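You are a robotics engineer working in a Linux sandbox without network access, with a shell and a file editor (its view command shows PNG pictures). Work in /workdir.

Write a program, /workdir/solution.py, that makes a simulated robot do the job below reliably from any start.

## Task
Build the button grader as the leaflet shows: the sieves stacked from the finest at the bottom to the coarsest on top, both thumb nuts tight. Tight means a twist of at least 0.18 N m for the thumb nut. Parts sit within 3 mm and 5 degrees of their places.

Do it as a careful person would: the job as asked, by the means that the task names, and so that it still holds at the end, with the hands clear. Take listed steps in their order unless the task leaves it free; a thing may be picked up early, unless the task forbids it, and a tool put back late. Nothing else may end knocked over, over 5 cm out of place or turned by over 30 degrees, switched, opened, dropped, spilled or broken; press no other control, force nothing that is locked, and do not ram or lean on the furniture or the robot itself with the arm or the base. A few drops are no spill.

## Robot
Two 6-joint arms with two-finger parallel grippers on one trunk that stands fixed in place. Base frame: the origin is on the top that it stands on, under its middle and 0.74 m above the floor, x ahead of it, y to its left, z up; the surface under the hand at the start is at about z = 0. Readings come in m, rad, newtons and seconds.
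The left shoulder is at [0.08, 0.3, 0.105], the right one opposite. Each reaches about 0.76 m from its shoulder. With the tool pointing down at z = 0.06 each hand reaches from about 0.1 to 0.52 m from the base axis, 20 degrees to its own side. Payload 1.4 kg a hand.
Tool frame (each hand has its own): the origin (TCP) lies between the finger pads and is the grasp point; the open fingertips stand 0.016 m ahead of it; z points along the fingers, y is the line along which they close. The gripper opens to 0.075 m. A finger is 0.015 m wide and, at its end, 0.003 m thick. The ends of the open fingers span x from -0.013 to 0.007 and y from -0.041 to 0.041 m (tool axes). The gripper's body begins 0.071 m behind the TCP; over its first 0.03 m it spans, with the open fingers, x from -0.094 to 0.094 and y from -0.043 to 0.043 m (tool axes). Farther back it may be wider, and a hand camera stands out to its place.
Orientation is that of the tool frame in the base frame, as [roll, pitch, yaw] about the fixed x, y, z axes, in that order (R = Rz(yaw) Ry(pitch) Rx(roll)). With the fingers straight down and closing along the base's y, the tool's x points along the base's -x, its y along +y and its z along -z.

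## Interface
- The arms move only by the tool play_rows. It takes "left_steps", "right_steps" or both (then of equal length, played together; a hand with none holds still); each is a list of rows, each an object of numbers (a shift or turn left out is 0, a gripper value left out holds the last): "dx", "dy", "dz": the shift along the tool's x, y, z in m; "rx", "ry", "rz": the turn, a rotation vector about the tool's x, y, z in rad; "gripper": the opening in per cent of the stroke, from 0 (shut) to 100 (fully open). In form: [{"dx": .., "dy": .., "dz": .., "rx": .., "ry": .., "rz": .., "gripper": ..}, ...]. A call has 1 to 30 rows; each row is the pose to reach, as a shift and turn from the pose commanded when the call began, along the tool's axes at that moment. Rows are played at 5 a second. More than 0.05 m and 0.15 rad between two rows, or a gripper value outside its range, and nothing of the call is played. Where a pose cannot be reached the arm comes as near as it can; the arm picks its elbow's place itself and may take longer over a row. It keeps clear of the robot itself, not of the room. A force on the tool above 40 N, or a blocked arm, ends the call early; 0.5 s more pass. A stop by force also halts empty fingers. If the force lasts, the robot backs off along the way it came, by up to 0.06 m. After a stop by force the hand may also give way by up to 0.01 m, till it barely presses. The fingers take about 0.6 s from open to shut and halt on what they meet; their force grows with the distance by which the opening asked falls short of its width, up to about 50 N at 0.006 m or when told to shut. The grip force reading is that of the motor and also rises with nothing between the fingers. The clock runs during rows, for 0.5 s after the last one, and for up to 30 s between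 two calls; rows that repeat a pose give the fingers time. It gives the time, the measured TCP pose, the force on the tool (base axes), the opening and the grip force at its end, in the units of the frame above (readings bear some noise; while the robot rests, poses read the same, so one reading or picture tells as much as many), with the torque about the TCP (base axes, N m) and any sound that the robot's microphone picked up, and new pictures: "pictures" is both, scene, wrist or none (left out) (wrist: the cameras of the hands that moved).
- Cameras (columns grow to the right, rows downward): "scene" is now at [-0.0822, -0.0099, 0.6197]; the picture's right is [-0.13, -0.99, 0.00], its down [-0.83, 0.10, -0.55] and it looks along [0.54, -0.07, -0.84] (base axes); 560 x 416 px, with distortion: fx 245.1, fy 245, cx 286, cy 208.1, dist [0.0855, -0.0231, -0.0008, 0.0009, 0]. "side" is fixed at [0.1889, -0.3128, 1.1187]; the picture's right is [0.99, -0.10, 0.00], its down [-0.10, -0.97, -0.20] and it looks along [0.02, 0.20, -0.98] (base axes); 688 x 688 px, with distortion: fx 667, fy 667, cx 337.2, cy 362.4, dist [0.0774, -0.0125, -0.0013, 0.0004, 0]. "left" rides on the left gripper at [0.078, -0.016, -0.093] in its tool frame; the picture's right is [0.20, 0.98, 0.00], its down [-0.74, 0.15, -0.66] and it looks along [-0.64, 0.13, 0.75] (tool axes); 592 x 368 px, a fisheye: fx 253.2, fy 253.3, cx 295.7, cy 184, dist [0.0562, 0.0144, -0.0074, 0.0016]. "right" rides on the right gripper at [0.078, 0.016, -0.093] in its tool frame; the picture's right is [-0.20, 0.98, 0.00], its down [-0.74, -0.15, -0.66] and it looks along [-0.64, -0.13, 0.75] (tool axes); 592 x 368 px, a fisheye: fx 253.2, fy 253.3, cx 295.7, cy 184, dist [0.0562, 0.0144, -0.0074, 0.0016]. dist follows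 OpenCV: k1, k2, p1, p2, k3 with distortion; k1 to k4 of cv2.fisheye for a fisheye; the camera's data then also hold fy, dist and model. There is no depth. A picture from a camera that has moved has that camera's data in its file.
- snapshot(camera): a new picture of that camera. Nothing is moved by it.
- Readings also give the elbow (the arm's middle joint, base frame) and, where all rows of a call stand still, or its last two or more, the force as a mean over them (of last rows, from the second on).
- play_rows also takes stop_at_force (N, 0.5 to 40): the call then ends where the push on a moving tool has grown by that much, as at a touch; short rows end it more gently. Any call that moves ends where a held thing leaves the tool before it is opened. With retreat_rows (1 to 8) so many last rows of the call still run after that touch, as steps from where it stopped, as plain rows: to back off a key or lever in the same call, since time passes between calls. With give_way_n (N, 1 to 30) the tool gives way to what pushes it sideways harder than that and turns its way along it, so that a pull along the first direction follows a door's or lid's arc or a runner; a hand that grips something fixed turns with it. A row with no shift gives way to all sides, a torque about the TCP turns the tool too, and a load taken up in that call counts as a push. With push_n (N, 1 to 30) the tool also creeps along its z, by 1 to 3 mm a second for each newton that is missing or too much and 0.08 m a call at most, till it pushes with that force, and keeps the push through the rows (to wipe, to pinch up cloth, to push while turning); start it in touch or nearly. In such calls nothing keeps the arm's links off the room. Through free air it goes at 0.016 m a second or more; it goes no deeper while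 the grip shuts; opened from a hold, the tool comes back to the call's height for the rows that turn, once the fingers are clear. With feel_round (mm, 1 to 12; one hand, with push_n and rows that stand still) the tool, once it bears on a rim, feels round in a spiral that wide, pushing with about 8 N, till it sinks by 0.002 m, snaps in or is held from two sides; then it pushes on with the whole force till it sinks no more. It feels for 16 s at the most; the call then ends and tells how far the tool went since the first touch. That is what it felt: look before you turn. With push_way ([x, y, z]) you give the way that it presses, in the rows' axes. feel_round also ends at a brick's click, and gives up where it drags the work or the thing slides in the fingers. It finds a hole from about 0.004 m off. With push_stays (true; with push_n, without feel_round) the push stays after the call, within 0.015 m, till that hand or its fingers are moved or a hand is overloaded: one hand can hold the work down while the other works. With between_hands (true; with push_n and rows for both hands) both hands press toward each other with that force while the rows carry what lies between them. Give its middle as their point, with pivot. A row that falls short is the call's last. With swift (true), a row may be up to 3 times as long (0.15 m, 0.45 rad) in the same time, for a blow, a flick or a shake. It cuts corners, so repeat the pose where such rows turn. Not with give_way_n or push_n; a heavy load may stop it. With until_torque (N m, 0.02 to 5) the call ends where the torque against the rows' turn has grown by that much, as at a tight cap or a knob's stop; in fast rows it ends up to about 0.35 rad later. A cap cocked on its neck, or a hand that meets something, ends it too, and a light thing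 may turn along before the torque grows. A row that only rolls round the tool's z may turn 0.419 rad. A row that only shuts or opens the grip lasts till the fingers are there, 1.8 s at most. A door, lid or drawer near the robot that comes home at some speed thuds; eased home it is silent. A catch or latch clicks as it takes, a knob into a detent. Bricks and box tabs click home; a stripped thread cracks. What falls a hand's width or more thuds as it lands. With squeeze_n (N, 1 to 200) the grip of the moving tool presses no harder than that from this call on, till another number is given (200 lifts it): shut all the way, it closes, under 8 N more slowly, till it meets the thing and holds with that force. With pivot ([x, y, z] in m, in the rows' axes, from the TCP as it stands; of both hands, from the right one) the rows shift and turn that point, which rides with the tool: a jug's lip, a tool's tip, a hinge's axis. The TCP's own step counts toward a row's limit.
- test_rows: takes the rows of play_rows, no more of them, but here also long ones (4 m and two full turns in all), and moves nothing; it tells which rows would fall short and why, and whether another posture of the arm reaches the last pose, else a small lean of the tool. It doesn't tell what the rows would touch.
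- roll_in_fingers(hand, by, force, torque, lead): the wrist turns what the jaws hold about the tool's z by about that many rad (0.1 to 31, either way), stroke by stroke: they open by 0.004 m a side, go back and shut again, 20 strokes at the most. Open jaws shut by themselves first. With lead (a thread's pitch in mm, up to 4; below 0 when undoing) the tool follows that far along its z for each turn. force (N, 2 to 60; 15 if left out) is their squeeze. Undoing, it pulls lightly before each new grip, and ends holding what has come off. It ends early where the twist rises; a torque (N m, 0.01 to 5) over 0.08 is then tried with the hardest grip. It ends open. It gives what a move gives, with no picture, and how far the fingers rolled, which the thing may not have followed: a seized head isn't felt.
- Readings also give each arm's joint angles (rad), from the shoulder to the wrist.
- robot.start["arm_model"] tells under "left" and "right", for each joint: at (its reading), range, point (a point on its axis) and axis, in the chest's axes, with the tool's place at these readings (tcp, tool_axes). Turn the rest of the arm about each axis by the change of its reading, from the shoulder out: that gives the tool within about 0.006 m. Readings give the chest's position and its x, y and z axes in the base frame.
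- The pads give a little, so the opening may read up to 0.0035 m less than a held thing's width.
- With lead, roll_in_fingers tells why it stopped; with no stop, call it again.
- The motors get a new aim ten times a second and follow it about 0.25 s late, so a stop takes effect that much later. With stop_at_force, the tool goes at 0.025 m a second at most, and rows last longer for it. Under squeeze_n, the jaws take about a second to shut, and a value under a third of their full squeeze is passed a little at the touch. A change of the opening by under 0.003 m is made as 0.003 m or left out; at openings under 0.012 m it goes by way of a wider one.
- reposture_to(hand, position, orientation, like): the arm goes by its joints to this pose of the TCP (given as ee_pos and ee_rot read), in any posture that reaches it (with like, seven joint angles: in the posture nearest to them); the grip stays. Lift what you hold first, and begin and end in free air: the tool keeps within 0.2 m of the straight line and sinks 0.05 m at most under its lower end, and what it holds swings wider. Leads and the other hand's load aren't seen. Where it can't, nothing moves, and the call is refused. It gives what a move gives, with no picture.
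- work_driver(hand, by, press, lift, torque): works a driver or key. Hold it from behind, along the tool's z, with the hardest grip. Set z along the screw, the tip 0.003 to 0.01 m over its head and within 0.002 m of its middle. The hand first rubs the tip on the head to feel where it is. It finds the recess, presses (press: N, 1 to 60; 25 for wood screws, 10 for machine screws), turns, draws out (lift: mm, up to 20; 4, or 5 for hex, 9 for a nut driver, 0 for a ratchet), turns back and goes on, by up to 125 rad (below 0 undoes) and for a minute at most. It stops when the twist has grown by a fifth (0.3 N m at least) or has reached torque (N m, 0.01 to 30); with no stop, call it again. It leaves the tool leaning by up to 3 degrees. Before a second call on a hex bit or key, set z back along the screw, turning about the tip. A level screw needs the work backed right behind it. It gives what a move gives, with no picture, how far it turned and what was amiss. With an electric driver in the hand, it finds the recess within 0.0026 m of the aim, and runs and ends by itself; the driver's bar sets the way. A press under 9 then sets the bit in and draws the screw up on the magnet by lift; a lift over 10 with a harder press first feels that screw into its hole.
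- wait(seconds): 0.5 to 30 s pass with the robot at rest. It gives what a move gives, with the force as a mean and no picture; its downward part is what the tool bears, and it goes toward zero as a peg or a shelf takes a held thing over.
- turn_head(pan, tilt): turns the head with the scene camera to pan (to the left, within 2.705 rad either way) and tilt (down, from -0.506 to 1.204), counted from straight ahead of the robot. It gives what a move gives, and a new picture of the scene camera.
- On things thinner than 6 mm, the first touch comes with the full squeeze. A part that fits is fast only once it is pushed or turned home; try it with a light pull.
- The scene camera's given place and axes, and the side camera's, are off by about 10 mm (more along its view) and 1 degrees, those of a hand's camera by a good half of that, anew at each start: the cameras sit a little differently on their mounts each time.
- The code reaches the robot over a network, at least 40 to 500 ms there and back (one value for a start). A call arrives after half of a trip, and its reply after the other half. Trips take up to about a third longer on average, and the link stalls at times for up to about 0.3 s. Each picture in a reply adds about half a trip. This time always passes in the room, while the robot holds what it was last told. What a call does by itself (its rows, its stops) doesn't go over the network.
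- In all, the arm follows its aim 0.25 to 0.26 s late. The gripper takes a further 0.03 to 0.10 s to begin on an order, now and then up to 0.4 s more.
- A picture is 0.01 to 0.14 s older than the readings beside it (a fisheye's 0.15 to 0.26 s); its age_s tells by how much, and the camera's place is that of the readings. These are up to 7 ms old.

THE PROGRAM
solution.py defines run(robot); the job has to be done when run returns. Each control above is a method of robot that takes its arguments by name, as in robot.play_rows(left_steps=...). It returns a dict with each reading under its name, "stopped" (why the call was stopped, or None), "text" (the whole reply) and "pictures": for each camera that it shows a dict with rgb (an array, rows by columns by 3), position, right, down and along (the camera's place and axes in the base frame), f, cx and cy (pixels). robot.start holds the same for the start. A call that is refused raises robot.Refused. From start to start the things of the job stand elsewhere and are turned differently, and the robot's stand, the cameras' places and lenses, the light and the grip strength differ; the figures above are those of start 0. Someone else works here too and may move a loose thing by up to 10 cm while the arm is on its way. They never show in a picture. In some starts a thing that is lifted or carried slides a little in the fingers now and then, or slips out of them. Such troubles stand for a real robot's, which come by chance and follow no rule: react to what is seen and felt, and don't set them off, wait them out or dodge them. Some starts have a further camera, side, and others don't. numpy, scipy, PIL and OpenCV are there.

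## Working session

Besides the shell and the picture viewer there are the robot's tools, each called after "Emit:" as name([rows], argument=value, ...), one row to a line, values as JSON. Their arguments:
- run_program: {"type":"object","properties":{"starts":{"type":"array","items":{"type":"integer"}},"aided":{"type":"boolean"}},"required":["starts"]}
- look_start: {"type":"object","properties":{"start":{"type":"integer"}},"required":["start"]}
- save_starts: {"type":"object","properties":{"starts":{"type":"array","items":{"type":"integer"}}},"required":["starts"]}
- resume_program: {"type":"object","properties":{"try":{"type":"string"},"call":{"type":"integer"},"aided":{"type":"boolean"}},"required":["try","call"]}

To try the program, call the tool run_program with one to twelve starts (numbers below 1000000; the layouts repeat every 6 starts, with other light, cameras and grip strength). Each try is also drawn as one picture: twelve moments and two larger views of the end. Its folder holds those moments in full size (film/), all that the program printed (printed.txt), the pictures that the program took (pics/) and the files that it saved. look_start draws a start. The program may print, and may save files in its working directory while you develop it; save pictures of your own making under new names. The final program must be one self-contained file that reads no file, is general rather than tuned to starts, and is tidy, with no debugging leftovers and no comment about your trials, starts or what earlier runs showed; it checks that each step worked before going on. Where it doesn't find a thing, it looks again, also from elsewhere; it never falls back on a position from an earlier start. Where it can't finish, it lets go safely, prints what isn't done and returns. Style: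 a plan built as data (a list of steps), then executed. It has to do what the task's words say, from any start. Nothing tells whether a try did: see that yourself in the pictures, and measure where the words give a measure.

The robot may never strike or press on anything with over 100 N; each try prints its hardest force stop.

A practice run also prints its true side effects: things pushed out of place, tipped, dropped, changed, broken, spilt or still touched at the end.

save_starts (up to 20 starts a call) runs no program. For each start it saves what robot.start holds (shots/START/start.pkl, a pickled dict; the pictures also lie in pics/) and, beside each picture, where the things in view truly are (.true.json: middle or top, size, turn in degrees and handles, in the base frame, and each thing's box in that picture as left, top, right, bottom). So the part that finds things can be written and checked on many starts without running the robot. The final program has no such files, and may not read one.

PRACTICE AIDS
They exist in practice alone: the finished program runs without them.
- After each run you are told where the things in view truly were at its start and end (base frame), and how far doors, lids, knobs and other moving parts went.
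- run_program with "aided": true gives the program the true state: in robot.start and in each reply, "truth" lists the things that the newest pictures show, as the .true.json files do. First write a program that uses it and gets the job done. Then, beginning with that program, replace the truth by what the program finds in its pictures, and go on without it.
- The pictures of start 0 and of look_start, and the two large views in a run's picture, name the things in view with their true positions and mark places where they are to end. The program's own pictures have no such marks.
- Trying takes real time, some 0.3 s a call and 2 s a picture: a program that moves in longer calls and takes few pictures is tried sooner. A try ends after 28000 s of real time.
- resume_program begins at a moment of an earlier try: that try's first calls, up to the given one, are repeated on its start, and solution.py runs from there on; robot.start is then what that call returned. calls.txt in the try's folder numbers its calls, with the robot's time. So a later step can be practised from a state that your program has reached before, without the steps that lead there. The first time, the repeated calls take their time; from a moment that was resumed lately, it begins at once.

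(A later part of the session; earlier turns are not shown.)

```bash
cd /workdir && cat src/e_scene.py
```

```text
# ---------------------------------------------------------------- where everything is

STATES = 6 * 21
FOUND = 0.45
STARTS = np.random.default_rng(0).normal(size=(100, 8))
OFFSET_SPREAD = np.array([1.0, 2.0, 3.0, 3.0, 2.5, 2.5]) * DEG
PLAY_SPREAD = np.array([0.22, 0.25, 0.35, 0.4, 0.35, 0.4]) * DEG
LOOSENESS = np.array([0.11, 0.03, 0.03, 0.09, 0.16, 0.12]) * DEG
TABLE_FROM, TABLE_TO, CELL = np.array([0.0, -0.72]), np.array([0.7, 0.72]), 2 * MM


class Filter:
    """A Kalman filter whose state is handed out in blocks of six."""

    def __init__(self):
        self.x, self.P, self.used = np.zeros(STATES), np.zeros((STATES, STATES)), 0

    def allot(self, deviations):
        at = slice(self.used, self.used + 6)
        self.used += 6
        self.loosen(at, deviations)
        return at

    def loosen(self, at, deviations):
        self.P[at, at] += np.diag(np.square(deviations))

    def fade(self, at, kept, deviations):
        self.x[at] *= kept
        self.P[at] *= np.reshape(kept, (-1, 1))
        self.P[:, at] *= kept
        self.loosen(at, deviations * np.sqrt(1 - np.square(kept)))

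    def whiten(self, slopes):
        """How slopes @ state, and the whole state, follow from six independent unknowns of deviation 1."""
        shared = self.P @ slopes.T
        variances, axes = np.linalg.eigh(slopes @ shared)
        deviations = np.sqrt(np.maximum(variances, 1e-12))
        return axes * deviations, shared @ axes / deviations


class Ground:
    pose = np.eye(4)
    slopes = np.zeros((6, STATES))


class Hand:
    """The true place of an arm's tool: its readings, a constant offset of each joint, and a play that comes and goes."""

    def __init__(self, estimate, arm):
        self.arm = arm
        self.offset, self.play = estimate.allot(OFFSET_SPREAD), estimate.allot(PLAY_SPREAD)
        arm.offset, arm.play = estimate.x[self.offset], estimate.x[self.play]

    @property
    def pose(self):
        return self.arm.tool

    @property
    def slopes(self):
        T, J = (a[0] for a in self.arm.chain.jacobian(self.arm.joints))
        slopes = np.zeros((6, STATES))
        slopes[:, self.offset] = slopes[:, self.play] = adjoint(pose(T[:3, 3])) @ J
        return slopes


class Frame:
    """A pose that is estimated relative to a parent."""

    def __init__(self, estimate):
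        self.estimate, self.at = estimate, estimate.allot(np.zeros(6))
        self.parent, self.nominal = None, np.eye(4)

    @property
    def local(self):
        return self.nominal @ twist(self.estimate.x[self.at])

    @property
    def pose(self):
        return self.parent.pose @ self.local

    @property
    def slopes(self):
        slopes = self.parent.slopes.copy()
        slopes[:, self.at] += adjoint(self.pose)
        return slopes

    def put(self, parent, local, deviations):
        self.parent, self.nominal = parent, local
        self.estimate.fade(self.at, np.zeros(6), deviations)

    def loosen(self, deviations):
        self.estimate.loosen(self.at, deviations)

    def hang_on(self, parent, yaw=0.0):
        """Stay in place, with axes turned by yaw, but ride with another parent from now on."""
        T, change = self.pose @ flat(0, 0, 0, yaw), np.eye(STATES)
        change[self.at] = adjoint(inverse(T)) @ (self.slopes - parent.slopes)
        self.estimate.P = change @ self.estimate.P @ change.T
        self.estimate.x[self.at] = 0
        self.parent, self.nominal = parent, inverse(parent.pose) @ T

    def expect(self, local, deviations):
        """Take it as known that the pose is near this one."""
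        shared = self.estimate.P[:, self.at]
        gain = shared @ np.linalg.inv(shared[self.at] + np.diag(np.square(deviations)))
        self.estimate.x += gain @ twist_of(inverse(self.local) @ local)
        self.estimate.P -= gain @ shared.T


class Camera(Frame):
    def __init__(self, estimate):
        super().__init__(estimate)
        self.cast = np.zeros(2, np.float32)


class Thing(Frame):
    def __init__(self, estimate, name, shape):
        super().__init__(estimate)
        self.name, self.shape, self.known = name, shape, False


class Fingers:
    """The edges of a hand's own fingers, by which its camera is calibrated."""

    EDGES = np.array([[[[6.6, -2.8, 15.3], [7.0, -7.5, -11.6]], [[7.0, -7.5, -11.6], [7.1, -25.5, -54.0]],
                       [[7.1, -25.5, -54.0], [6.1, -25.8, -61.1]], [[-4.2, 0.7, 16.1], [-52.8, -2.5, -38.4]]],
                      [[[7.0, 3.5, 12.3], [7.4, 7.4, -11.9]], [[7.4, 7.4, -11.9], [7.0, 23.3, -49.1]],
                       [[7.0, 23.3, -49.1], [5.8, 24.2, -68.5]], [[-4.1, -0.5, 15.2], [-52.5, 2.4, -38.6]]]]) * MM
    HULLS = [np.array([[7, 0, 16], [7, 3, 16], [-4, 0, 16], [-4, 3, 16], [7, 7.5, -12], [7, 0, -12], [-30, 0, -12], [-30, 7.5, -12]]) * MM,
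             np.array([[7, 7.5, -12], [7, 0, -12], [-30, 0, -12], [7, 26, -54], [7, 26, -71], [7, 0, -71], [-53, 0, -38],
                       [-95, 0, -56], [-60, 0, -71], [-50, 26, -60]]) * MM]
    PLATE = np.array([[7, -62, -65], [7, 62, -65], [7, -62, -95], [7, 62, -95], [-60, -62, -65], [-60, 62, -65]]) * MM
    ORIGIN = np.array([-1.4, 0, 0]) * MM

    def __init__(self, hand):
        self.hand, self.shape = hand, self

    @property
    def pose(self):
        return self.hand.pose

    @property
    def slopes(self):
        return self.hand.slopes

    def outline(self, eye):
        arm, rows = self.hand.arm, []
        for way, edges in zip((-1, 1), self.EDGES):
            for (a, b), count, out in zip(edges, (8, 14, 4, 14), (way, way, way, -way)):
                rows += [[p + (0, way * arm.opening / 2, 0), (b - a) / count, (0, out, 0)] for p in between(0.85 * a + 0.15 * b, 0.15 * a + 0.85 * b, count)]
        rows = np.array(rows) * (1, arm.side, 1)
        return rows[:, 0] + self.ORIGIN, rows[:, 1], rows[:, 2], np.tile(np.r_[COLOURS["finger"], FINGER], (len(rows), 1))

    def hulls(self):
        return [self.PLATE] + [(hull + self.ORIGIN + (0, self.hand.arm.opening / 2, 0)) * (1, way, 1) for hull in self.HULLS for way in (-1, 1)]


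class Trace:
    """The part of a thing's outline that a view should show."""

    def __init__(self, view, thing, others):
        T, C = thing.pose, view.camera.pose
        points, steps, outs, marks = thing.shape.outline(apply(inverse(T), C[:3, 3]))
        points = apply(T, points)
        pixels, slopes = view.lens.slopes(apply(inverse(C), points))
        slopes = slopes @ C[:3, :3].T
        along, out = (np.einsum("nkj,nj->nk", slopes, v @ T[:3, :3].T) for v in (steps, outs))
        normals = unit(along[:, ::-1] * (1, -1))
        normals *= np.sign((normals * out).sum(1, keepdims=True))
        push = np.einsum("nk,nkj->nj", normals, slopes)
        sharp = (marks[:, 7] != CREASE) | (norm(push) * MM > 0.8)
        keep = sharp & view.shows(pixels) & ~hidden(C[:3, 3], points, others)
        self.pixels, self.normals, self.marks = pixels[keep], normals[keep], marks[keep]
        self.rows = np.hstack([push, np.cross(points, push)])[keep]
        self.weights = (np.minimum(1.0, norm(along) / 4) * np.where(points[:, 2] < 1.5 * MM, 0.15, 1.0))[keep]
        self.share = keep.sum() / sharp.sum()
        self.slopes = thing.slopes - view.camera.slopes


def consensus(rows, guess, spots, worth, weights, reach):
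    """From several starts, the unknowns that put rows @ unknowns on the best of the spots round a guess.

    Gives them, their covariance, and the share of the rows that have found an edge."""
    share, spots, eye = weights / weights.sum(), spots + guess[:, None], np.eye(rows.shape[1])
    weights = share * min(weights.sum(), 16.0) / 0.35 ** 2
    scatter = np.linalg.cholesky(np.linalg.inv(eye + rows.T @ (share[:, None] * rows) * (4.0 / reach) ** 2))
    unknowns = np.linalg.solve(eye + rows.T @ (weights[:, None] * rows), rows.T @ (weights * guess))
    unknowns = unknowns + np.vstack([0 * eye[0], STARTS[:int(8 * max(0, reach - 3))] @ scatter.T])
    for width in np.geomspace(max(0.8, reach / 4), 0.8, 6):
        misses = spots - (unknowns @ rows.T)[..., None]
        fits = worth / (1 + (misses / width) ** 2)
        nearest = fits.argmax(2)[..., None]
        fit, miss = (np.take_along_axis(a, nearest, 2)[..., 0] for a in (fits, misses))
        pulls = weights * np.sqrt(fit) / (1 + (miss / width) ** 2) * (0.8 / width) ** 2
        certainty = eye + np.einsum("kn,ni->kin", pulls, rows) @ rows
        step = np.linalg.solve(certainty, ((pulls * miss) @ rows - unknowns)[..., None])[..., 0]
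        unknowns = unknowns + step
    best = np.argmax(60 * fit @ share - 0.5 * (unknowns ** 2).sum(1))
    return unknowns[best], np.linalg.inv(certainty[best]), ((fit[best] > 0) & (np.abs(miss[best]) < 1.2)) @ share


def hidden(eye, points, things):
    blocked = np.zeros(len(points), bool)
    for thing in things:
        T = inverse(thing.pose)
        blocked |= thing.shape.blocks(apply(T, eye), apply(T, points))
    return blocked


class Scene:
    """Keeps the cameras' calibration and the parts' poses, and fits them to the outlines in pictures."""

    def __init__(self, arms):
        self.estimate = Filter()
        self.hands = {name: Hand(self.estimate, arm) for name, arm in arms.items()}
        self.cameras = {name: Camera(self.estimate) for name in HANDS + ("scene",)}
        for name, hand in self.hands.items():
            self.cameras[name].put(hand, hand.arm.mount, spread(6, 10, 0.7, 0.7))
        shapes = {"base": BASE, **SIEVES, "bar": BAR, "lid": LID, "pan": PAN,
                  "left nut": NUT, "right nut": NUT, "left washer": WASHER, "right washer": WASHER}
        self.things = {name: Thing(self.estimate, name, shape) for name, shape in shapes.items()}
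        self.base = self.things["base"]

    def moved(self, arm, travel):
        play = self.hands[arm.name].play
        self.estimate.fade(play, np.exp(-travel / (20 * DEG)), PLAY_SPREAD)
        self.estimate.loosen(play, np.minimum(0.5 * travel, LOOSENESS))

    def sort_pairs(self):
        """Name the two washers and the two nuts by the sides on which they lie."""
        for kind in ("washer", "nut"):
            names = [f"{side} {kind}" for side in HANDS]
            pair = sorted((self.things[name] for name in names), key=lambda t: (self.base.pose - t.pose)[1, 3] if t.known else 0.0)
            for name, thing in zip(names, pair):
                self.things[name], thing.name = thing, name

    def known(self):
        return [thing for thing in self.things.values() if thing.known]

    def placed(self):
        return [thing for thing in self.things.values() if thing.parent is not None]

    def view(self, name, picture):
        camera = self.cameras[name]
        if name == "scene":
            given = pose(picture["position"], nearest_rotation(np.column_stack([picture[k] for k in ("right", "down", "along")])))
            if camera.parent is None or not np.allclose(given, camera.nominal, atol=MM):
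                camera.put(Ground, given, spread(8, 14, 0.9, 0.9))
        view = View(picture, camera)
        for other, hand in self.hands.items():
            centres, radii = balls(hand.arm, hand.arm.joints, hand.arm.opening)
            if other == name:
                for hull in Fingers(hand).hulls():
                    view.cover_hull(apply(inverse(camera.local), hull), 3)
            own = ARM_BALLS if other == name else slice(None)
            view.cover_balls(centres[0, own], radii[own] + 4 * MM)
        view.expose()
        return view

    def in_front(self, view, thing):
        """The other things that may hide some of this one."""
        eye = view.camera.pose[:3, 3]

        def cone(t):
            middle = apply(t.pose, UP * t.shape.height / 2) - eye
            size = np.hypot(t.shape.radius, t.shape.height / 2)
            return unit(middle), np.arcsin(size / norm(middle)) if size < norm(middle) else np.pi

        way, width = cone(thing)
        return [t for t in self.known() if t is not thing and np.arccos(np.clip(cone(t)[0] @ way, -1, 1)) < width + cone(t)[1]]

    def best_shift(self, view, trace, radius):
        step = max(1.5, radius / 9)
        shifts = step * np.mgrid[-9:10, -9:10].reshape(2, -1).T
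        shifts = shifts[norm(shifts) <= radius]
        some = slice(None, None, 1 + len(trace.pixels) // 70)
        pixels = trace.pixels[some] + shifts[:, None]
        score = (view.contrast(pixels, trace.normals[some], trace.marks[some], max(1.5, 0.7 * step)) * view.shows(pixels)) @ trace.weights[some]
        return shifts[np.argmax(score * (1 - 0.2 * (norm(shifts) / radius) ** 2))], step

    def align(self, view, thing, others, reaches, shift=np.zeros(2)):
        """Fit the state to a thing's edges; gives the share of them that is there, and the change of the covariance."""
        x = self.estimate.x
        prior = x.copy()
        for reach in reaches:
            trace = Trace(view, thing, others)
            if len(trace.pixels) < 8:
                return 0.0, 0.0
            root, effect = self.estimate.whiten(trace.slopes)
            spots, worth = view.edges(trace.pixels + shift, trace.normals, trace.marks, reach)
            guess, shift = trace.rows @ trace.slopes @ (x - prior) + trace.normals @ shift, np.zeros(2)
            blurs = 0.3 * np.stack([trace.marks[:, 7] != CREASE, trace.marks[:, 7] == CREASE], 1)
            unknowns, doubt, support = consensus(np.c_[trace.rows @ root, blurs], guess, spots, worth, trace.weights, reach)
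            x[:] = prior + effect @ unknowns[:6]
        return support, effect @ (np.eye(6) - doubt[:6, :6]) @ effect.T

    def resemblance(self, view, thing, others):
        """How well the faces of a thing have their colours, at the worst."""
        T, eye, worst = thing.pose, view.camera.pose[:3, 3], 1.0
        for solid in thing.shape.solids:
            points = apply(T, solid.face)
            pixels = view.pixels(points)
            seen = view.shows(pixels) & ~hidden(eye, points, others + [thing])
            if seen.mean() > 0.4 and solid.top < 0.1:
                worst = min(worst, view.likeness(sample(view.rgb, pixels[seen]), solid.tint).mean())
        return worst

    def has_its_floor(self, view, thing):
        """The pan and the white sieve differ in little but the mesh."""
        if thing.shape not in (PAN, SIEVES["white"]):
            return True
        points = apply(thing.pose, np.vstack([circle(r * MM, 6 * MM, r) for r in (15, 25, 35)]))
        pixels = view.pixels(points)
        seen = view.shows(pixels) & ~hidden(view.camera.pose[:3, 3], points, self.in_front(view, thing) + [thing])
        steps = np.diff(np.log(sample(view.rgb, pixels).sum(-1) + 10))[seen[1:] & seen[:-1]]
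        return len(steps) > 15 and (steps.std() < 0.09) == (thing.shape is PAN)

    def match(self, view, thing, widest=60.0, keep=True):
        """Look for a thing where it should be; gives a score from 0 to 1, or None if the view cannot show it."""
        others = self.in_front(view, thing)
        trace = Trace(view, thing, others)
        if trace.weights.sum() < 3.5 or len(trace.pixels) < 10:
            return None
        scatter = trace.rows @ trace.slopes
        radius = min(widest, 2 + 3.5 * np.sqrt(((scatter @ self.estimate.P) * scatter).sum(1).mean()))
        shift, step = self.best_shift(view, trace, radius)
        prior = self.estimate.x.copy()
        support, change = self.align(view, thing, others, [min(radius, 4 + np.ptp(trace.pixels, axis=0).max() / 16, 16.0), 3.0, 2.0], shift)
        score = support * min(1.0, 2.5 * self.resemblance(view, thing, others))
        if keep and score > FOUND:
            self.estimate.P -= change
        else:
            self.estimate.x[:] = prior
        return score if score > FOUND or trace.share > 0.5 else None

    def built(self):
        """The base, what is on it, and what the hands hold."""
        return [thing for thing in self.known() if thing is self.base or thing.parent is not Ground]

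    def observe(self, view, things):
        """Fit those of the things that a view shows; gives their scores."""
        scores = {thing: self.match(view, thing) for thing in things}
        return {thing: score for thing, score in scores.items() if score is not None}

    def inspect(self, view, search):
        """Fit all that a view shows, and seek the loose things that are gone from their places, or all that are lost."""
        scores, eye = self.observe(view, self.known()), view.camera.pose[:3, 3]
        gone = [thing for thing, score in scores.items()
                if score < 0.25 and thing not in self.built() and unit(eye - thing.pose[:3, 3])[2] > 0.5]
        for thing in gone:
            self.lose(thing)
        for thing in self.things.values():
            if not thing.known and (search or thing in gone):
                scores[thing] = self.search(view, thing)
        return scores

    def drift(self):
        """Allow for what may have shifted since the last look."""
        for thing in self.known():
            if thing is self.base:
                thing.loosen(spread(0.15, 0.0, 0.0, 0.05))
            elif thing.parent is Ground:
                thing.loosen(spread(0.3, 0.0, 0.0, 0.2 * bool(thing.shape.period)))

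    def lose(self, thing):
        """Mark a thing as to be sought; till it is found, its last place counts as taken."""
        thing.put(Ground, flat(*thing.pose[:2, 3], 0.0, yaw_of(thing.pose)), np.zeros(6))
        thing.known = False

    def calibrate(self, name, picture):
        """Fit a hand camera's mount to the fingers, seen against a plain background."""
        view, prior = View(picture, self.cameras[name]), self.estimate.x.copy()
        view.expose()
        support, change = self.align(view, Fingers(self.hands[name]), [], [36.0, 28.0, 20.0, 12.0, 8.0, 5.0, 3.0, 2.0])
        if support > 0.7:
            self.estimate.P -= change
        else:
            self.estimate.x[:] = prior
        return support

    def plan_view(self, view, height):
        """The picture as seen from above at a height, and the cells of it that nothing known takes up."""
        grid = np.stack(np.meshgrid(*(np.arange(a, b, CELL) for a, b in zip(TABLE_FROM, TABLE_TO)), [height], indexing="ij"), -1)[:, :, 0]
        pixels, eye = view.pixels(grid), view.camera.pose[:3, 3]
        free = view.clear.copy()
        for thing in self.known():
            for solid in thing.shape.solids:
                hull = np.clip(view.pixels(apply(thing.pose, solid.creases[::3, 0])), -4000, 4000)
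                cv2.fillConvexPoly(free, cv2.convexHull(np.round(hull).astype(np.int32)), 0)
        usable = (norm(grid[..., :2] - eye[:2]) < 2.5 * (eye[2] - height)) & (norm(grid[..., :2]) > 0.08)
        for hand in self.hands.values():
            usable &= (np.abs(grid[..., :2] - hand.arm.chain.foot) > (0.05, 0.115)).any(-1)
        return grid, sample(view.rgb, pixels), (sample(free, np.round(pixels)) > 0) & usable

    def balance(self, view):
        """Take a camera's colour cast from the table top."""
        _, rgb, free = self.plan_view(view, 0.0)
        off = hue_of(rgb[free]) - TABLE_HUE
        off = off[norm(off) < 0.045]
        if len(off) > 2000:
            view.camera.cast = np.median(off, axis=0).astype(np.float32)

    def candidates(self, view, shape, count=3):
        solid = shape.solids[0]
        grid, rgb, free = self.plan_view(view, solid.top)
        likeness = (view.likeness(rgb, solid.tint) * free).astype(np.float32)
        reach = int(shape.radius / CELL) + 10
        around = np.stack(np.meshgrid(*[np.arange(-reach, reach + 1) * CELL] * 2, [solid.top - HAIR], indexing="ij"), -1)[:, :, 0]
        yaws, scores = np.arange(0, shape.period + 1e-3, 7.5 * DEG), []
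        for yaw in yaws:
            distance = solid.distance(apply(flat(0, 0, 0, -yaw), around))
            face, halo = distance < 0.5 * MM, (distance > 6 * MM) & (distance < 16 * MM)
            scores.append(cv2.filter2D(likeness, -1, face / face.sum() - 0.8 * halo / halo.sum(), borderType=cv2.BORDER_CONSTANT))
        border = (distance > 4 * MM) & (norm(around[..., :2]) > shape.solids[0].face[:, 0].max() * (not shape.period))
        table, seen = (cv2.filter2D(layer.astype(np.float32), -1, border / border.sum(), borderType=cv2.BORDER_CONSTANT)
                       for layer in (view.likeness(rgb, COLOURS["table"]) * free, free))
        score, found = np.max(scores, axis=0) * (table > 0.35 * seen + 0.08), []
        while len(found) < count and score.max() > 0.12:
            at = np.unravel_index(score.argmax(), score.shape)
            found.append(flat(*grid[at][:2], 0.0, yaws[np.argmax([s[at] for s in scores])]))
            score[norm(grid - grid[at]) < 0.02] = 0
        return found

    def search(self, view, thing):
        """Look for a lost thing all over the table; gives the score with which it was found, or 0."""
        best, vague = (0.6, None), spread(25, 0.1, 0.1, 6 if thing.shape.period else 0)
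        parent, local = thing.parent, thing.local
        for guess in self.candidates(view, thing.shape):
            thing.put(Ground, guess, vague)
            if self.has_its_floor(view, thing):
                chance = 1.4 / max(4.0, Trace(view, thing, self.in_front(view, thing)).weights.sum())
                best = max(best, ((self.match(view, thing, 8.0, keep=False) or 0.0) - chance, guess), key=lambda b: b[0])
        if best[1] is None:
            thing.put(parent, local, np.zeros(6))
            return 0.0
        thing.put(Ground, best[1], vague)
        thing.known = True
        return self.match(view, thing, 8.0) or 0.0
```

```bash
cd /workdir && cat src/c_shapes.py src/f_space.py; cat dev/harness.py; cat dev/x3.py
```

```text
# ---------------------------------------------------------------- the parts

# Hue at a blurred border, full hue, spread of the hue, least and greatest brightness relative to the picture's.
COLOURS = {name: np.array(values, np.float32) for name, values in {
    "yellow": (0.025, -0.12, 0.09, -0.32, 0.04, 0.2, 3.0),
    "green": (-0.13, -0.055, -0.30, -0.22, 0.04, 0.1, 2.0),
    "white": (-0.02, 0.022, 0.0, 0.0, 0.018, 0.65, 5.0),
    "blue": (-0.08, 0.16, -0.12, 0.40, 0.035, 0.1, 2.0),
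    "orange": (0.11, -0.04, 0.30, -0.17, 0.04, 0.2, 3.0),
    "red": (0.13, 0.03, 0.50, 0.02, 0.04, 0.1, 2.0),
    "grey": (-0.035, 0.038, -0.015, 0.015, 0.013, 0.35, 2.0),
    "steel": (-0.03, 0.035, 0.0, 0.0, 0.022, 0.4, 5.0),
    "black": (-0.04, 0.05, 0.0, 0.0, 0.035, 0.01, 0.35),
    "glossy": (-0.04, 0.05, 0.0, 0.0, 0.035, 0.01, 0.65),
    "finger": (-0.02, 0.02, 0.0, 0.0, 0.06, 0.01, 0.6),
    "moss": (-0.08, 0.01, -0.11, -0.04, 0.022, 0.2, 0.8),
    "table": (-0.045, 0.055, -0.065, 0.08, 0.02, 0.35, 1.8),
    "wood": (0.04, -0.06, 0.12, -0.14, 0.028, 0.3, 2.0),
    "brass": (0.025, -0.11, 0.10, -0.30, 0.04, 0.15, 3.0)}.items()}
HAIR = 0.2 * MM
# Kinds of edge: where a colour ends, where a top face meets a darker wall, and the outline of a finger.
BORDER, CREASE, FINGER = range(3)


class Tube:
    """An upright cylinder, hollow if it has an inner radius; sizes in mm."""

    def __init__(self, tint, radius, bottom, top, inner=0.0, x=0.0, crisp=False):
        self.tint, self.crisp = COLOURS[tint], crisp
        self.radius, self.inner, self.bottom, self.top = radius * MM, inner * MM, bottom * MM, top * MM
        self.centre = np.array([x * MM, 0, 0])
        rows = []
        for r, way in ((self.radius, 1), (self.inner, -1))[:2 if inner else 1]:
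            out = circle(1.0, 0.0, int(np.clip(r / MM * 2, 16, 80)))
            for z, up in ((self.bottom, -1), (self.top, 1)):
                rows.append(np.stack([self.centre + r * out + z * UP, way * out, 0 * out + up * UP,
                                      np.cross(UP, out) * 2 * np.pi * r / len(out)], 1))
        self.creases = np.vstack(rows)
        rings = [(radius + inner) / 2] if inner else [0.3 * radius, 0.7 * radius]
        self.face = self.centre + np.vstack([circle(r * MM, self.top, 16) for r in rings])

    def flanks(self, eye):
        away = eye - self.centre
        count = int(2 + (self.top - self.bottom) / (4 * MM))
        step = (self.top - self.bottom) / count
        angles = np.arctan2(away[1], away[0]) + np.array([-1, 1]) * np.arccos(min(1.0, self.radius / norm(away[:2])))
        out = np.repeat(np.stack([np.cos(angles), np.sin(angles), np.zeros(2)], 1), count, 0)
        heights = np.tile(self.bottom + step * (np.arange(count) + 0.5), 2)
        return np.stack([self.centre + self.radius * out + np.outer(heights, UP), out, out, 0 * out + step * UP], 1)

    def blocks(self, eye, points):
        ray = points - eye + 1e-9
        a, b = (self.bottom + HAIR - eye[2]) / ray[:, 2], (self.top - HAIR - eye[2]) / ray[:, 2]
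        enter, leave = np.maximum(np.minimum(a, b), 0), np.minimum(np.maximum(a, b), 1)
        start, ray = (eye - self.centre)[:2], ray[:, :2]
        nearest = np.clip(-(ray @ start) / (ray * ray).sum(1), enter, np.maximum(enter, leave))
        least, first, last = (norm(start + t[:, None] * ray) for t in (nearest, enter, leave))
        return (enter < leave) & (least < self.radius - HAIR) & (np.maximum(first, last) > self.inner + HAIR * bool(self.inner))

    def distance(self, points):
        r = norm((points - self.centre)[..., :2])
        side = np.maximum(r - self.radius, self.inner - r if self.inner else -1.0)
        up = np.maximum(points[..., 2] - self.top, self.bottom - points[..., 2])
        return np.hypot(np.maximum(side, 0), np.maximum(up, 0)) + np.minimum(np.maximum(side, up), 0)


class Slab:
    """A level box about the part's axis; sizes in mm."""

    def __init__(self, tint, length, width, bottom, top):
        self.tint, self.crisp = COLOURS[tint], True
        self.top = top * MM
        self.centre = np.array([0, 0, (bottom + top) / 2]) * MM
        self.half = np.array([length, width, top - bottom]) * MM / 2
        rows = []
        for along, a, b in (np.roll(np.eye(3), k, 0) for k in range(3)):
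            count = int(2 + self.half @ along / (2.5 * MM))
            spots = np.outer((2 * np.arange(count) + 1) / count - 1, along)
            for i, j in itertools.product((-1, 1), repeat=2):
                rows.append(np.stack([self.centre + (spots + i * a + j * b) * self.half, 0 * spots + i * a, 0 * spots + j * b,
                                      0 * spots + along * self.half * 2 / count], 1))
        self.creases = np.vstack(rows)
        self.face = self.centre + self.half * np.array(list(itertools.product(np.linspace(-0.9, 0.9, 12), (-0.6, 0, 0.6), (1,))))

    def flanks(self, eye):
        return np.zeros((0, 4, 3))

    def blocks(self, eye, points):
        ray = points - eye + 1e-9
        a, b = (self.centre - self.half + HAIR - eye) / ray, (self.centre + self.half - HAIR - eye) / ray
        return np.maximum(np.minimum(a, b).max(1), 0) < np.minimum(np.maximum(a, b).min(1), 1)

    def distance(self, points):
        beyond = np.abs(points - self.centre) - self.half
        return norm(np.maximum(beyond, 0)) + np.minimum(beyond.max(-1), 0)


class Shape:
    """A part as solids above its underside; the first solid is the one that it is sought by."""

    def __init__(self, *solids, period=0.0):
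        self.solids = solids
        self.period = period
        self.corners = np.vstack([s.creases[::3, 0] for s in solids])
        self.height = self.corners[:, 2].max()
        self.radius = norm(self.corners[:, :2]).max()

    def blocks(self, eye, points):
        return np.any([s.blocks(eye, points) for s in self.solids], axis=0)

    def distance(self, points):
        return np.min([s.distance(points) for s in self.solids], axis=0)

    def outline(self, eye):
        """The edges that an eye sees: points, steps along, ways out of the lit side, colours, and kinds."""
        found = []
        for solid in self.solids:
            rows = np.vstack([solid.creases, solid.flanks(eye)])
            facing = np.einsum("nkj,nj->nk", rows[:, 1:3], unit(eye - rows[:, 0]))
            border = (facing.prod(1) < 0) | (np.arange(len(rows)) >= len(solid.creases))
            lit = (rows[:, 1:3, 2] * facing > 0.1).any(1) & (rows[:, 1:3, 2].max(1) > 0)
            chosen = border | lit & (facing.min(1) > 0.1)
            rows, border, lit = rows[chosen], border[chosen], lit[chosen]
            points, steps, normals = rows[:, 0], rows[:, 3], rows[:, 1] + rows[:, 2]
            out = unit(np.cross(steps, points - eye))
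            out *= np.sign((out * (normals - np.outer(2.0 * ~border, UP))).sum(1, keepdims=True))
            past = eye + 4 * (points - eye + 0.005 * out * norm(points - eye)[:, None])
            alike = np.any([other.blocks(eye, past) for other in self.solids if other.tint is solid.tint], axis=0)
            kinds = np.where(border & ~alike, BORDER, CREASE)
            keep = ~self.blocks(eye, points) & ((kinds == BORDER) | lit & solid.crisp)
            found.append(np.c_[points, steps, out, np.tile(solid.tint, (len(points), 1)), kinds][keep])
        return np.split(np.vstack(found), [3, 6, 9], axis=1)


POST_X, PLATE_TOP, SHOULDER, STUD_TOP, SPIGOT = 86.0, 8.0, 202.0, 237.0, 6.0
SIEVE_COLOURS = ("yellow", "green", "white", "blue", "orange", "red")

BASE = Shape(Slab("moss", 214.2, 127.6, 0, 8.3), Tube("moss", 54.6, 4, 13.5, inner=52.1, crisp=True),
             *(Tube("steel", 7.0, 0, SHOULDER, x=x) for x in (-POST_X, POST_X)),
             *(Tube("steel", 3.8, SHOULDER, STUD_TOP - 0.5, x=x) for x in (-POST_X, POST_X)), period=np.pi)
PAN = Shape(Tube("grey", 49.8, 0.5, 25.2, inner=47.1, crisp=True), Tube("grey", 47.1, 0.5, 3), Tube("grey", 10, 0.5, 3))
LID = Shape(Tube("grey", 49.8, 7, 9, crisp=True), Tube("grey", 45.7, 0, 7), Tube("glossy", 11.9, 9, 27.2))
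BAR = Shape(Slab("wood", 207.6, 27.3, 0, 13.9), period=np.pi)
WASHER = Shape(Tube("black", 11.35, 0.2, 9.2, crisp=True))
NUT = Shape(Tube("brass", 15.75, 0.6, 16.9))
SIEVES = {tint: Shape(Tube(tint, 49.8, 5.9, 29.5, inner=46.8, crisp=True), Tube(tint, 45.8, 0, 6, inner=42.9)) for tint in SIEVE_COLOURS}


# ---------------------------------------------------------------- keeping clear

FINGER_BALLS = np.array([(x, thick / 2, z, r) for z, thick, r, xs in (
    (13, 3, 3, (-1.5, 4)), (7, 4, 3.5, (-8, -2, 4)), (-2, 6, 4.5, (-16, -7, 3)), (-13, 8, 5.5, (-26, -17, -8, 2)),
    (-27, 13, 8, (-36, -25, -13, -1)), (-43, 20, 11, (-55, -38, -21, -4)), (-61, 25, 13, (-84, -65, -46, -26, -6)))
    for x in xs]) * MM
GRIPPER_BALLS = np.array([(x, y, -82, 14) for x in (-83, -58, -31, -5) for y in (-30, 0, 30)]
                         + [(-44, 0, z, 31) for z in (-112, -137, -162, -187)] + [(-82, 0, -102, 16)]
                         + [(x, -x / 6, -124, 9) for x in (-5, 13, 31, 49, 67)] + [(92, -16, -117, 21)]) * MM
ARM_BALLS = slice(0, 21)
LEVERS = np.array([0.35, 0.35, 0.3, 0.2, 0.2, 0.1])
LEAFLET_SIDE = 0.42


def arm_balls(chain):
    """Balls round an arm's links at its reference posture: the link of each, its centre and its radius."""
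    foot, shoulder, elbow, wrist, swivel, _ = chain.points
    forearm, pitch, ahead = unit(wrist - elbow), chain.axes[2], chain.axes[4]
    crook = elbow + 0.06 * (0.24 * forearm + 0.97 * np.cross(forearm, pitch))
    return ([(0, foot * (1, 1, 0) + 0.03 * UP, 0.05), (0, shoulder, 0.055)]
            + [(1, p, 0.037) for p in between(shoulder, elbow, 7)[1:-1]] + [(1, elbow, 0.055)]
            + [(2, p, 0.036) for p in between(crook, wrist, 9)[:-1]] + [(2, wrist, 0.042)]
            + [(3, (wrist + swivel) / 2, 0.036), (3, swivel + 0.01 * ahead, 0.036), (3, swivel + 0.036 * ahead, 0.038),
               (4, swivel - 0.04 * ahead, 0.036)])


def balls(arm, q, opening):
    """Centres of the balls round an arm and its hand, for each posture, and their radii."""
    links, centres, radii = map(np.array, zip(*arm_balls(arm.chain)))
    finger = FINGER_BALLS + (0, opening / 2, 0, 0)
    hand = np.vstack([finger, finger * (1, -1, 1, 1), GRIPPER_BALLS * (1, arm.side, 1, 1)])
    links = np.r_[links, np.full(len(hand), 5)]
    centres = np.vstack([centres, apply(arm.chain.tool, hand[:, :3])])
    frames = arm.chain.links(q)[:, links]
    return np.einsum("nkab,kb->nka", frames[..., :3, :3], centres) + frames[..., :3, 3], np.r_[radii, hand[:, 3]]


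class Space:
    """Tells how near an arm comes to anything, and finds ways round."""

    MARGIN = 20 * MM
    WALL_X = 0.7
    POLE = [((0.0, 0.0, 0.0), 0.055)] + [(p, 0.04) for p in between((0, 0, 0.05), (-0.07, 0, 0.65), 14)]

    def __init__(self, scene):
        self.scene = scene
        self.random = np.random.default_rng(0)

    def body(self, arm, q, opening):
        """The balls round an arm and round what it holds."""
        centres, radii = balls(arm, q, opening)
        if arm.held:
            points = apply(arm.held.local, arm.held.shape.corners[::1 + len(arm.held.shape.corners) // 90])
            T = arm.chain.forward(np.atleast_2d(q))
            centres = np.hstack([centres, np.einsum("nab,kb->nka", T[:, :3, :3], points) + T[:, None, :3, 3]])
            radii = np.r_[radii, np.full(len(points), 3 * MM)]
        return centres, radii

    def gauge(self, arm, q, opening, ignore=None, alone=False):
        """For each posture: the least gap to anything, and how far out the arm leans toward the leaflet's side."""
        centres, radii = balls(arm, q, opening) if ignore else self.body(arm, q, opening)
        centres, radii = centres[:, 2:], radii[2:]
        x, z = centres[..., 0], centres[..., 2]
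        gaps = np.minimum(z + (self.MARGIN * (radii < 6 * MM) if ignore else 0), self.WALL_X - x)
        for thing in self.scene.placed():
            if thing is not ignore and not isinstance(thing.parent, Hand):
                local = apply(inverse(thing.pose), centres)
                near = (norm(local[..., :2]) < thing.shape.radius + 0.09) & (local[..., 2] < thing.shape.height + 0.09)
                gaps[near] = np.minimum(gaps[near], thing.shape.distance(local[near]))
        fixed = [np.r_[centre, radius] for centre, radius in self.POLE]
        for hand in self.scene.hands.values():
            if hand.arm is not arm:
                others, sizes = self.body(hand.arm, hand.arm.rest if alone else hand.arm.joints, hand.arm.opening)
                fixed += list(np.c_[others[0], np.maximum(sizes, 12 * MM) + 12 * MM][(sizes > 8 * MM) | (np.arange(len(sizes)) % 4 == 0)])
        fixed = np.array(fixed)
        gaps = np.minimum(gaps, (cdist(centres.reshape(-1, 3), fixed[:, :3]) - fixed[:, 3]).min(1).reshape(gaps.shape))
        outer = centres[:, ARM_BALLS.stop - 2:]
        gaps[:, ARM_BALLS.stop - 2:] = np.minimum(gaps[:, ARM_BALLS.stop - 2:], np.hypot(
            norm(outer[..., :2] - arm.chain.foot), np.maximum(outer[..., 2] - 0.11, 0)) - 0.055)
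        gaps[:, ARM_BALLS.stop - 2:] = np.minimum(gaps[:, ARM_BALLS.stop - 2:], norm(outer[:, :, None] - centres[:, None, :4]).min(2) - 0.04)
        return (gaps - radii).min(1), np.where(z - radii < 0.29, x + radii - 0.6 * z, 0).max(1)

    def sprouts(self, arm, nodes, goals):
        """A short step from each posture: toward its goal, upward, or by chance, mostly without turning the tool."""
        count = len(nodes)
        kind = self.random.uniform(size=(count, 1))
        shift = unit(self.random.normal(size=(count, 3)) + 6 * UP * (kind < 0.45)) * self.random.uniform(0.015, 0.05, (count, 1))
        spin = self.random.normal(0, (0.05, 0.05, 0.15), (count, 3)) * (self.random.uniform(size=(count, 1)) < 0.5)
        steps = np.linalg.solve(arm.chain.jacobian(nodes)[1], np.hstack([shift, spin])[..., None])[..., 0]
        steps = np.where(kind < 0.2, goals - nodes, steps)
        steps = steps / np.maximum(1, norm(steps * LEVERS) / 0.07)[:, None]
        return np.clip(nodes + steps, np.minimum(nodes, arm.chain.low + arm.error + 4 * DEG),
                       np.maximum(nodes, arm.chain.high + arm.error - 4 * DEG))

    def route(self, arm, goal, opening):
        """A joint path from where the arm is to a posture, with as wide a margin as can be had."""
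        for rounds, margin in ((16, self.MARGIN), (30, 0.7 * self.MARGIN), (60, 0.5 * self.MARGIN)):
            path = self.search(arm, np.array([arm.joints, goal]), opening, rounds, margin)
            if path:
                return path
        raise Trouble(f"there is no clear way for the {arm.name} hand")

    def search(self, arm, ends, opening, rounds, margin):
        """Grow a tree of free postures from each end till the two can be joined."""
        gaps, leans = self.gauge(arm, ends, opening)

        def free(q):
            gap, lean = self.gauge(arm, q, opening)
            needed = np.minimum(margin, (np.minimum(gaps - 2 * MM, 0.7 * margin) + 0.05 * cdist(q * LEVERS, ends * LEVERS)).min(1))
            return (gap > needed) & (lean < max(LEAFLET_SIDE, leans.max() + 0.01))

        def passable(a, b):
            way = between(a, b, int(3 + norm((a - b) * LEVERS) / 0.012))
            return free(way[2::4]).all() and free(way).all()

        def shortened(path):
            if len(path) == 1:
                return []
            far = next(k for k in range(len(path) - 1, 0, -1) if k == 1 or passable(path[0], path[k]))
            return [path[far]] + shortened(path[far:])

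        def branch(k):
            return [nodes[k]] + (branch(parents[k]) if k > 1 else [])

        nodes, parents, sides, tries = ends, np.arange(2), np.arange(2), np.zeros(2)
        for _ in range(rounds):
            apart = cdist(nodes * LEVERS, nodes * LEVERS) + 9 * (sides[:, None] == sides)
            for _ in range(min(4, len(nodes) - 1)):
                a, b = np.unravel_index((apart * (1 + tries[:, None] + tries)).argmin(), apart.shape)
                if passable(nodes[a], nodes[b]):
                    return shortened((branch(a)[::-1] + branch(b))[::1 - 2 * sides[a]])
                tries[[a, b]] += 1
            places = arm.chain.forward(nodes)[:, :3, 3]
            chance = np.exp(-apart.min(1) / 0.15) / (cdist(places, places) < 0.03).sum(1) ** 3.0
            picks = self.random.choice(len(nodes), 40, p=chance / np.bincount(sides, chance)[sides] / 2)
            new = self.sprouts(arm, nodes[picks], nodes[apart[picks].argmin(1)])
            for share in (1.0, 0.33, 0.67):
                sound = free(share * new + (1 - share) * nodes[picks]) if len(new) else slice(None)
                picks, new = picks[sound], new[sound]
            nodes, parents, sides = np.vstack([nodes, new]), np.r_[parents, picks], np.r_[sides, sides[picks]]
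            tries = np.r_[tries, np.zeros(len(new))]
        return None

    def merit(self, arm, poses, opening, ignore=None, alone=False, outmost=LEAFLET_SIDE):
        """How good tool poses are for working: at most 2, and below 0 where the arm cannot be."""
        if not len(poses):
            return np.zeros(0)
        q, room = arm.reach(np.array(poses))
        merit, able = np.full(len(q), -1.0), room > 2.5 * DEG
        if able.any():
            gap, lean = self.gauge(arm, q[able], opening, ignore, alone)
            worth = np.sqrt(np.clip(gap / self.MARGIN, 0, 1)) + np.sqrt(np.minimum(room[able] / (15 * DEG), 1))
            merit[able] = np.where(gap > 3 * MM, worth / (1 + np.maximum(lean - outmost, 0) / 0.03), -1.0)
        return merit




# ================================================================ development harness
import io, pickle, time, traceback, os, glob
np.set_printoptions(precision=1, suppress=True, linewidth=220, floatmode="fixed")
TRUE = {'grader base': 'base', 'catch pan': 'pan', 'sieve': 'sieve', 'grader lid': 'lid', 'clamp bar': 'bar', 'rubber washer': 'washer', 'thumb nut': 'nut'}
G = globals()


def _names():
    out = {k: v for k, v in G.items() if isinstance(v, (type, Shape)) and (isinstance(v, Shape) or v.__module__ == Shape.__module__)}
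    out.update({'sieve ' + k: v for k, v in SIEVES.items()})
    return out


def freeze(obj):
    names = {id(v): k for k, v in _names().items()}

    class P(pickle.Pickler):
        def persistent_id(self, o):
            return 'robot' if isinstance(o, Spy) else names.get(id(o))
    f = io.BytesIO()
    P(f).dump(obj)
    return f.getvalue()


def thaw(data, robot=None):
    names = {**_names(), 'robot': robot}

    class U(pickle.Unpickler):
        def persistent_load(self, k):
            return names[k]
    w = U(io.BytesIO(data)).load()
    for hand in w.scene.hands.values():
        hand.arm.offset, hand.arm.play = w.scene.estimate.x[hand.offset], w.scene.estimate.x[hand.play]
    return w


class Spy:
    def __init__(self, robot, calls=0):
        self.robot, self.start, self.Refused = robot, robot.start, robot.Refused
        self.calls, self.truth, self.time, self.pics, self.worker, self.trail = calls, [], 0.0, 0, None, []

    def __getattr__(self, name):
        def call(**kw):
            self.calls += 1
            reply = getattr(self.robot, name)(**kw)
            self.time = reply.get('time', self.time)
            self.trail.append((self.calls, name, kw,
                               {k: v for k, v in reply.items() if k not in ('pictures', 'text', 'truth')}))
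            if reply.get('stopped'):
                log('STOPPED', reply['stopped'])
            if reply.get('sound'):
                log('SOUND', reply['sound'])
            if name == 'snapshot':
                self.pics += 1
                self.truth = reply.get('truth') or []
                if CONFIG.get('keep', True):
                    pic = reply['pictures'][kw['camera']]
                    with open('looks.pkl', 'ab') as f:
                        pickle.dump(dict(call=self.calls, cam=kw['camera'], pic={k: v for k, v in pic.items() if k != 'rgb'},
                                         png=cv2.imencode('.png', pic['rgb'][..., ::-1])[1], truth=self.truth, state=freeze(self.worker)), f)
            return reply
        return call


def log(*a):
    with open('log.txt', 'a') as f:
        _print(f'[{SPY.calls} {SPY.time:.0f}s]', *a, file=f)


def say(*a, _print=print):
    log(*a)
    _print(f'[{SPY.calls}]', *a)


_print, print = print, say


def true_of(thing):
    kind = 'sieve' if thing.name in SIEVES else thing.name.split()[-1]
    c = apply(thing.pose, UP * thing.shape.height / 2)
    some = [t for t in SPY.truth if TRUE.get(t['name']) == kind]
    return (min(some, key=lambda t: norm(c - t['centre'])), c) if some else (None, c)


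def err_of(thing):
    t, c = true_of(thing)
    if t is None:
        return '-'
    e = f"{(c - t['centre']) * 1000} tilt {lean_of(thing.pose) / DEG:.1f}/{t['tilt']}"
    return e + (f" yaw {wrap(yaw_of(thing.pose) / DEG - t['yaw'], 180):.1f}" if thing.shape.period else '')


def show(a):
    if isinstance(a, np.ndarray) and a.shape == (6,):
        return np.r_[a[:3] * 1000, a[3:] / DEG]
    return round(float(a), 2) if isinstance(a, (float, np.floating)) else a


def note(self, *what):
    log('  ', *map(show, what))


def look(self, *names, _look=Worker.look, **kw):
    scores = _look(self, *names, **kw)
    focus = [a.held for a in self.arms.values() if a.held] + [self.base] + ([FOCUS[0]] if FOCUS else [])
    log('   look', *names, ' '.join(f'{t.name}:{s:.2f}' for t, s in scores.items() if t in focus or s < 0.6), '|', *(f'{t.name} {err_of(t)};' for t in dict.fromkeys(focus) if t.known))
    return scores


def pick(self, thing, *a, _pick=Worker.pick, **kw):
    FOCUS[:] = [thing]
    return _pick(self, thing, *a, **kw)


def follow(self, arm, path, *a, _follow=Body.follow, **kw):
    q, lag = arm.joints, arm.lag
    _follow(self, arm, path, *a, **kw)
    if CONFIG.get('joints'):
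        log('     want', np.round((path[-1] - q) / DEG, 2).tolist(), 'over', np.round((arm.joints - path[-1]) / DEG, 2).tolist(),
            'lag', np.round(lag / DEG, 2).tolist(), np.round(arm.lag / DEG, 2).tolist())


Body.follow = follow
FOCUS = []
Worker.note, Worker.look, Worker.pick = note, look, pick


def attempt(worker, *step, _attempt=attempt):
    k = next((k for k, s in enumerate(PLAN) if s[0] == step[0]), None)
    if k is not None:
        pickle.dump((k, freeze(worker)), open(f'ck_{SPY.calls}.pkl', 'wb'))
    log(f'STEP {k} {step[0]} t={SPY.time:.0f} pics={SPY.pics} cpu={time.process_time():.0f} real={time.time() - SPY.t0:.0f}')
    return _attempt(worker, *step)


def upgrade(worker):
    for arm in worker.arms.values():
        arm.__dict__.setdefault('vigour', np.ones(6))
    T = worker.things
    if 'nut 1' in T:
        for kind in ('nut', 'washer'):
            T['left ' + kind], T['right ' + kind] = T.pop(kind + ' 1'), T.pop(kind + ' 2')
        worker.scene.sort_pairs()


def run(robot):
    global SPY
    first = 0
    if CONFIG.get('resume'):
        folder, call = CONFIG['resume']
        if isinstance(folder, dict):
            folder, call = folder[min(folder, key=lambda t: abs(t - robot.start['time']))]
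        SPY = Spy(robot, call)
        first, data = pickle.load(open(f'/workdir/runs/{folder}/ck_{call}.pkl', 'rb'))
        worker = thaw(data, SPY)
        first = CONFIG.get('first', first)
        for k, v in dict(homes={}, failures=0).items():
            worker.__dict__.setdefault(k, v)
        upgrade(worker)
    else:
        SPY = Spy(robot)
        worker = Worker(SPY)
    SPY.worker, SPY.t0 = worker, time.time()
    try:
        if 'experiment' in G:
            return experiment(worker)
        execute(worker, PLAN[first:CONFIG.get('last')])
        pickle.dump((CONFIG.get('last'), freeze(worker)), open(f'ck_{SPY.calls}.pkl', 'wb'))
        say(f'END t={SPY.time:.0f} pics={SPY.pics} cpu={time.process_time():.0f} real={time.time() - SPY.t0:.0f}')
    except Exception:
        say(traceback.format_exc()[-900:])
    finally:
        pickle.dump(SPY.trail, open('trail.pkl', 'wb'))


def experiment(w):
    for step in PLAN[:3]:
        attempt(w, *step)
    b = w.body
    for side in HANDS:
        thing, arm = w.things[side + ' washer'], w.arms[side]
        FOCUS[:] = [thing]
        w.find(thing)
        w.park(w.other(arm))
        first = True
        for tilt, ahead, height, mode in ((35, 0, 7.5, 'steps'), (35, 0, 7.5, 8), (35, 3, 6, 8), (25, 0, 6, 8), (25, 3, 6, 8), (25, 3, 6, 15), (35, 3, 6, 'pos'), (25, 3, 6, 'steps')):
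            try:
                heading = np.arctan2(*(thing.pose[:2, 3] - arm.chain.foot)[::-1])
                thing.hang_on(thing.parent, heading - yaw_of(thing.pose))
                grip = tool_pose(np.array([ahead, 0, height]) * MM, 0.0, tilt * DEG) @ pose(-PAD)
                if first:
                    w.go(arm, raised(thing.pose @ grip, HOVER), 0.044)
                    w.confirm(arm, thing)
                    first = False
                b.line(arm, raised(thing.pose @ grip, 0.016))
                w.confirm(arm, thing)
                b.line(arm, thing.pose @ grip)
                w.confirm(arm, thing)
                b.settle(arm, thing.pose @ grip, spread(1.0, 1.0, 1.2, 1.5), point=PAD)
                w.confirm(arm, thing)
                at = apply(inverse(arm.tool) @ thing.pose, UP * 0.005) / MM
                res = []
                for opening, squeeze in ([(o, 200) for o in (0.026, 0.023, 0.020, 0.017, 0.014)] if mode == 'steps' else [(0.020, 200)] if mode == 'pos' else [(0.0, mode)]):
                    z = arm.tool[2, 3]
                    b.grip(arm, opening, squeeze)
                    r = SPY.trail[-1][3]
                    res.append((round(arm.opening / MM, 1), r[side + '_grip_force'], round((arm.tool[2, 3] - z) / MM, 1)))
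                    b.take(w.robot.wait(seconds=0.5))
                    w.snap(side)
                say('TEST', side, tilt, ahead, height, mode, 'at', at, res)
                b.grip(arm, 0.044)
                thing.loosen(spread(4, 0, 0, 0))
                w.rise(arm, 0.02)
            except Trouble as t:
                say('TROUBLE', t)
                w.find(thing)
                first = True
        w.rise(arm, 0.06)
```

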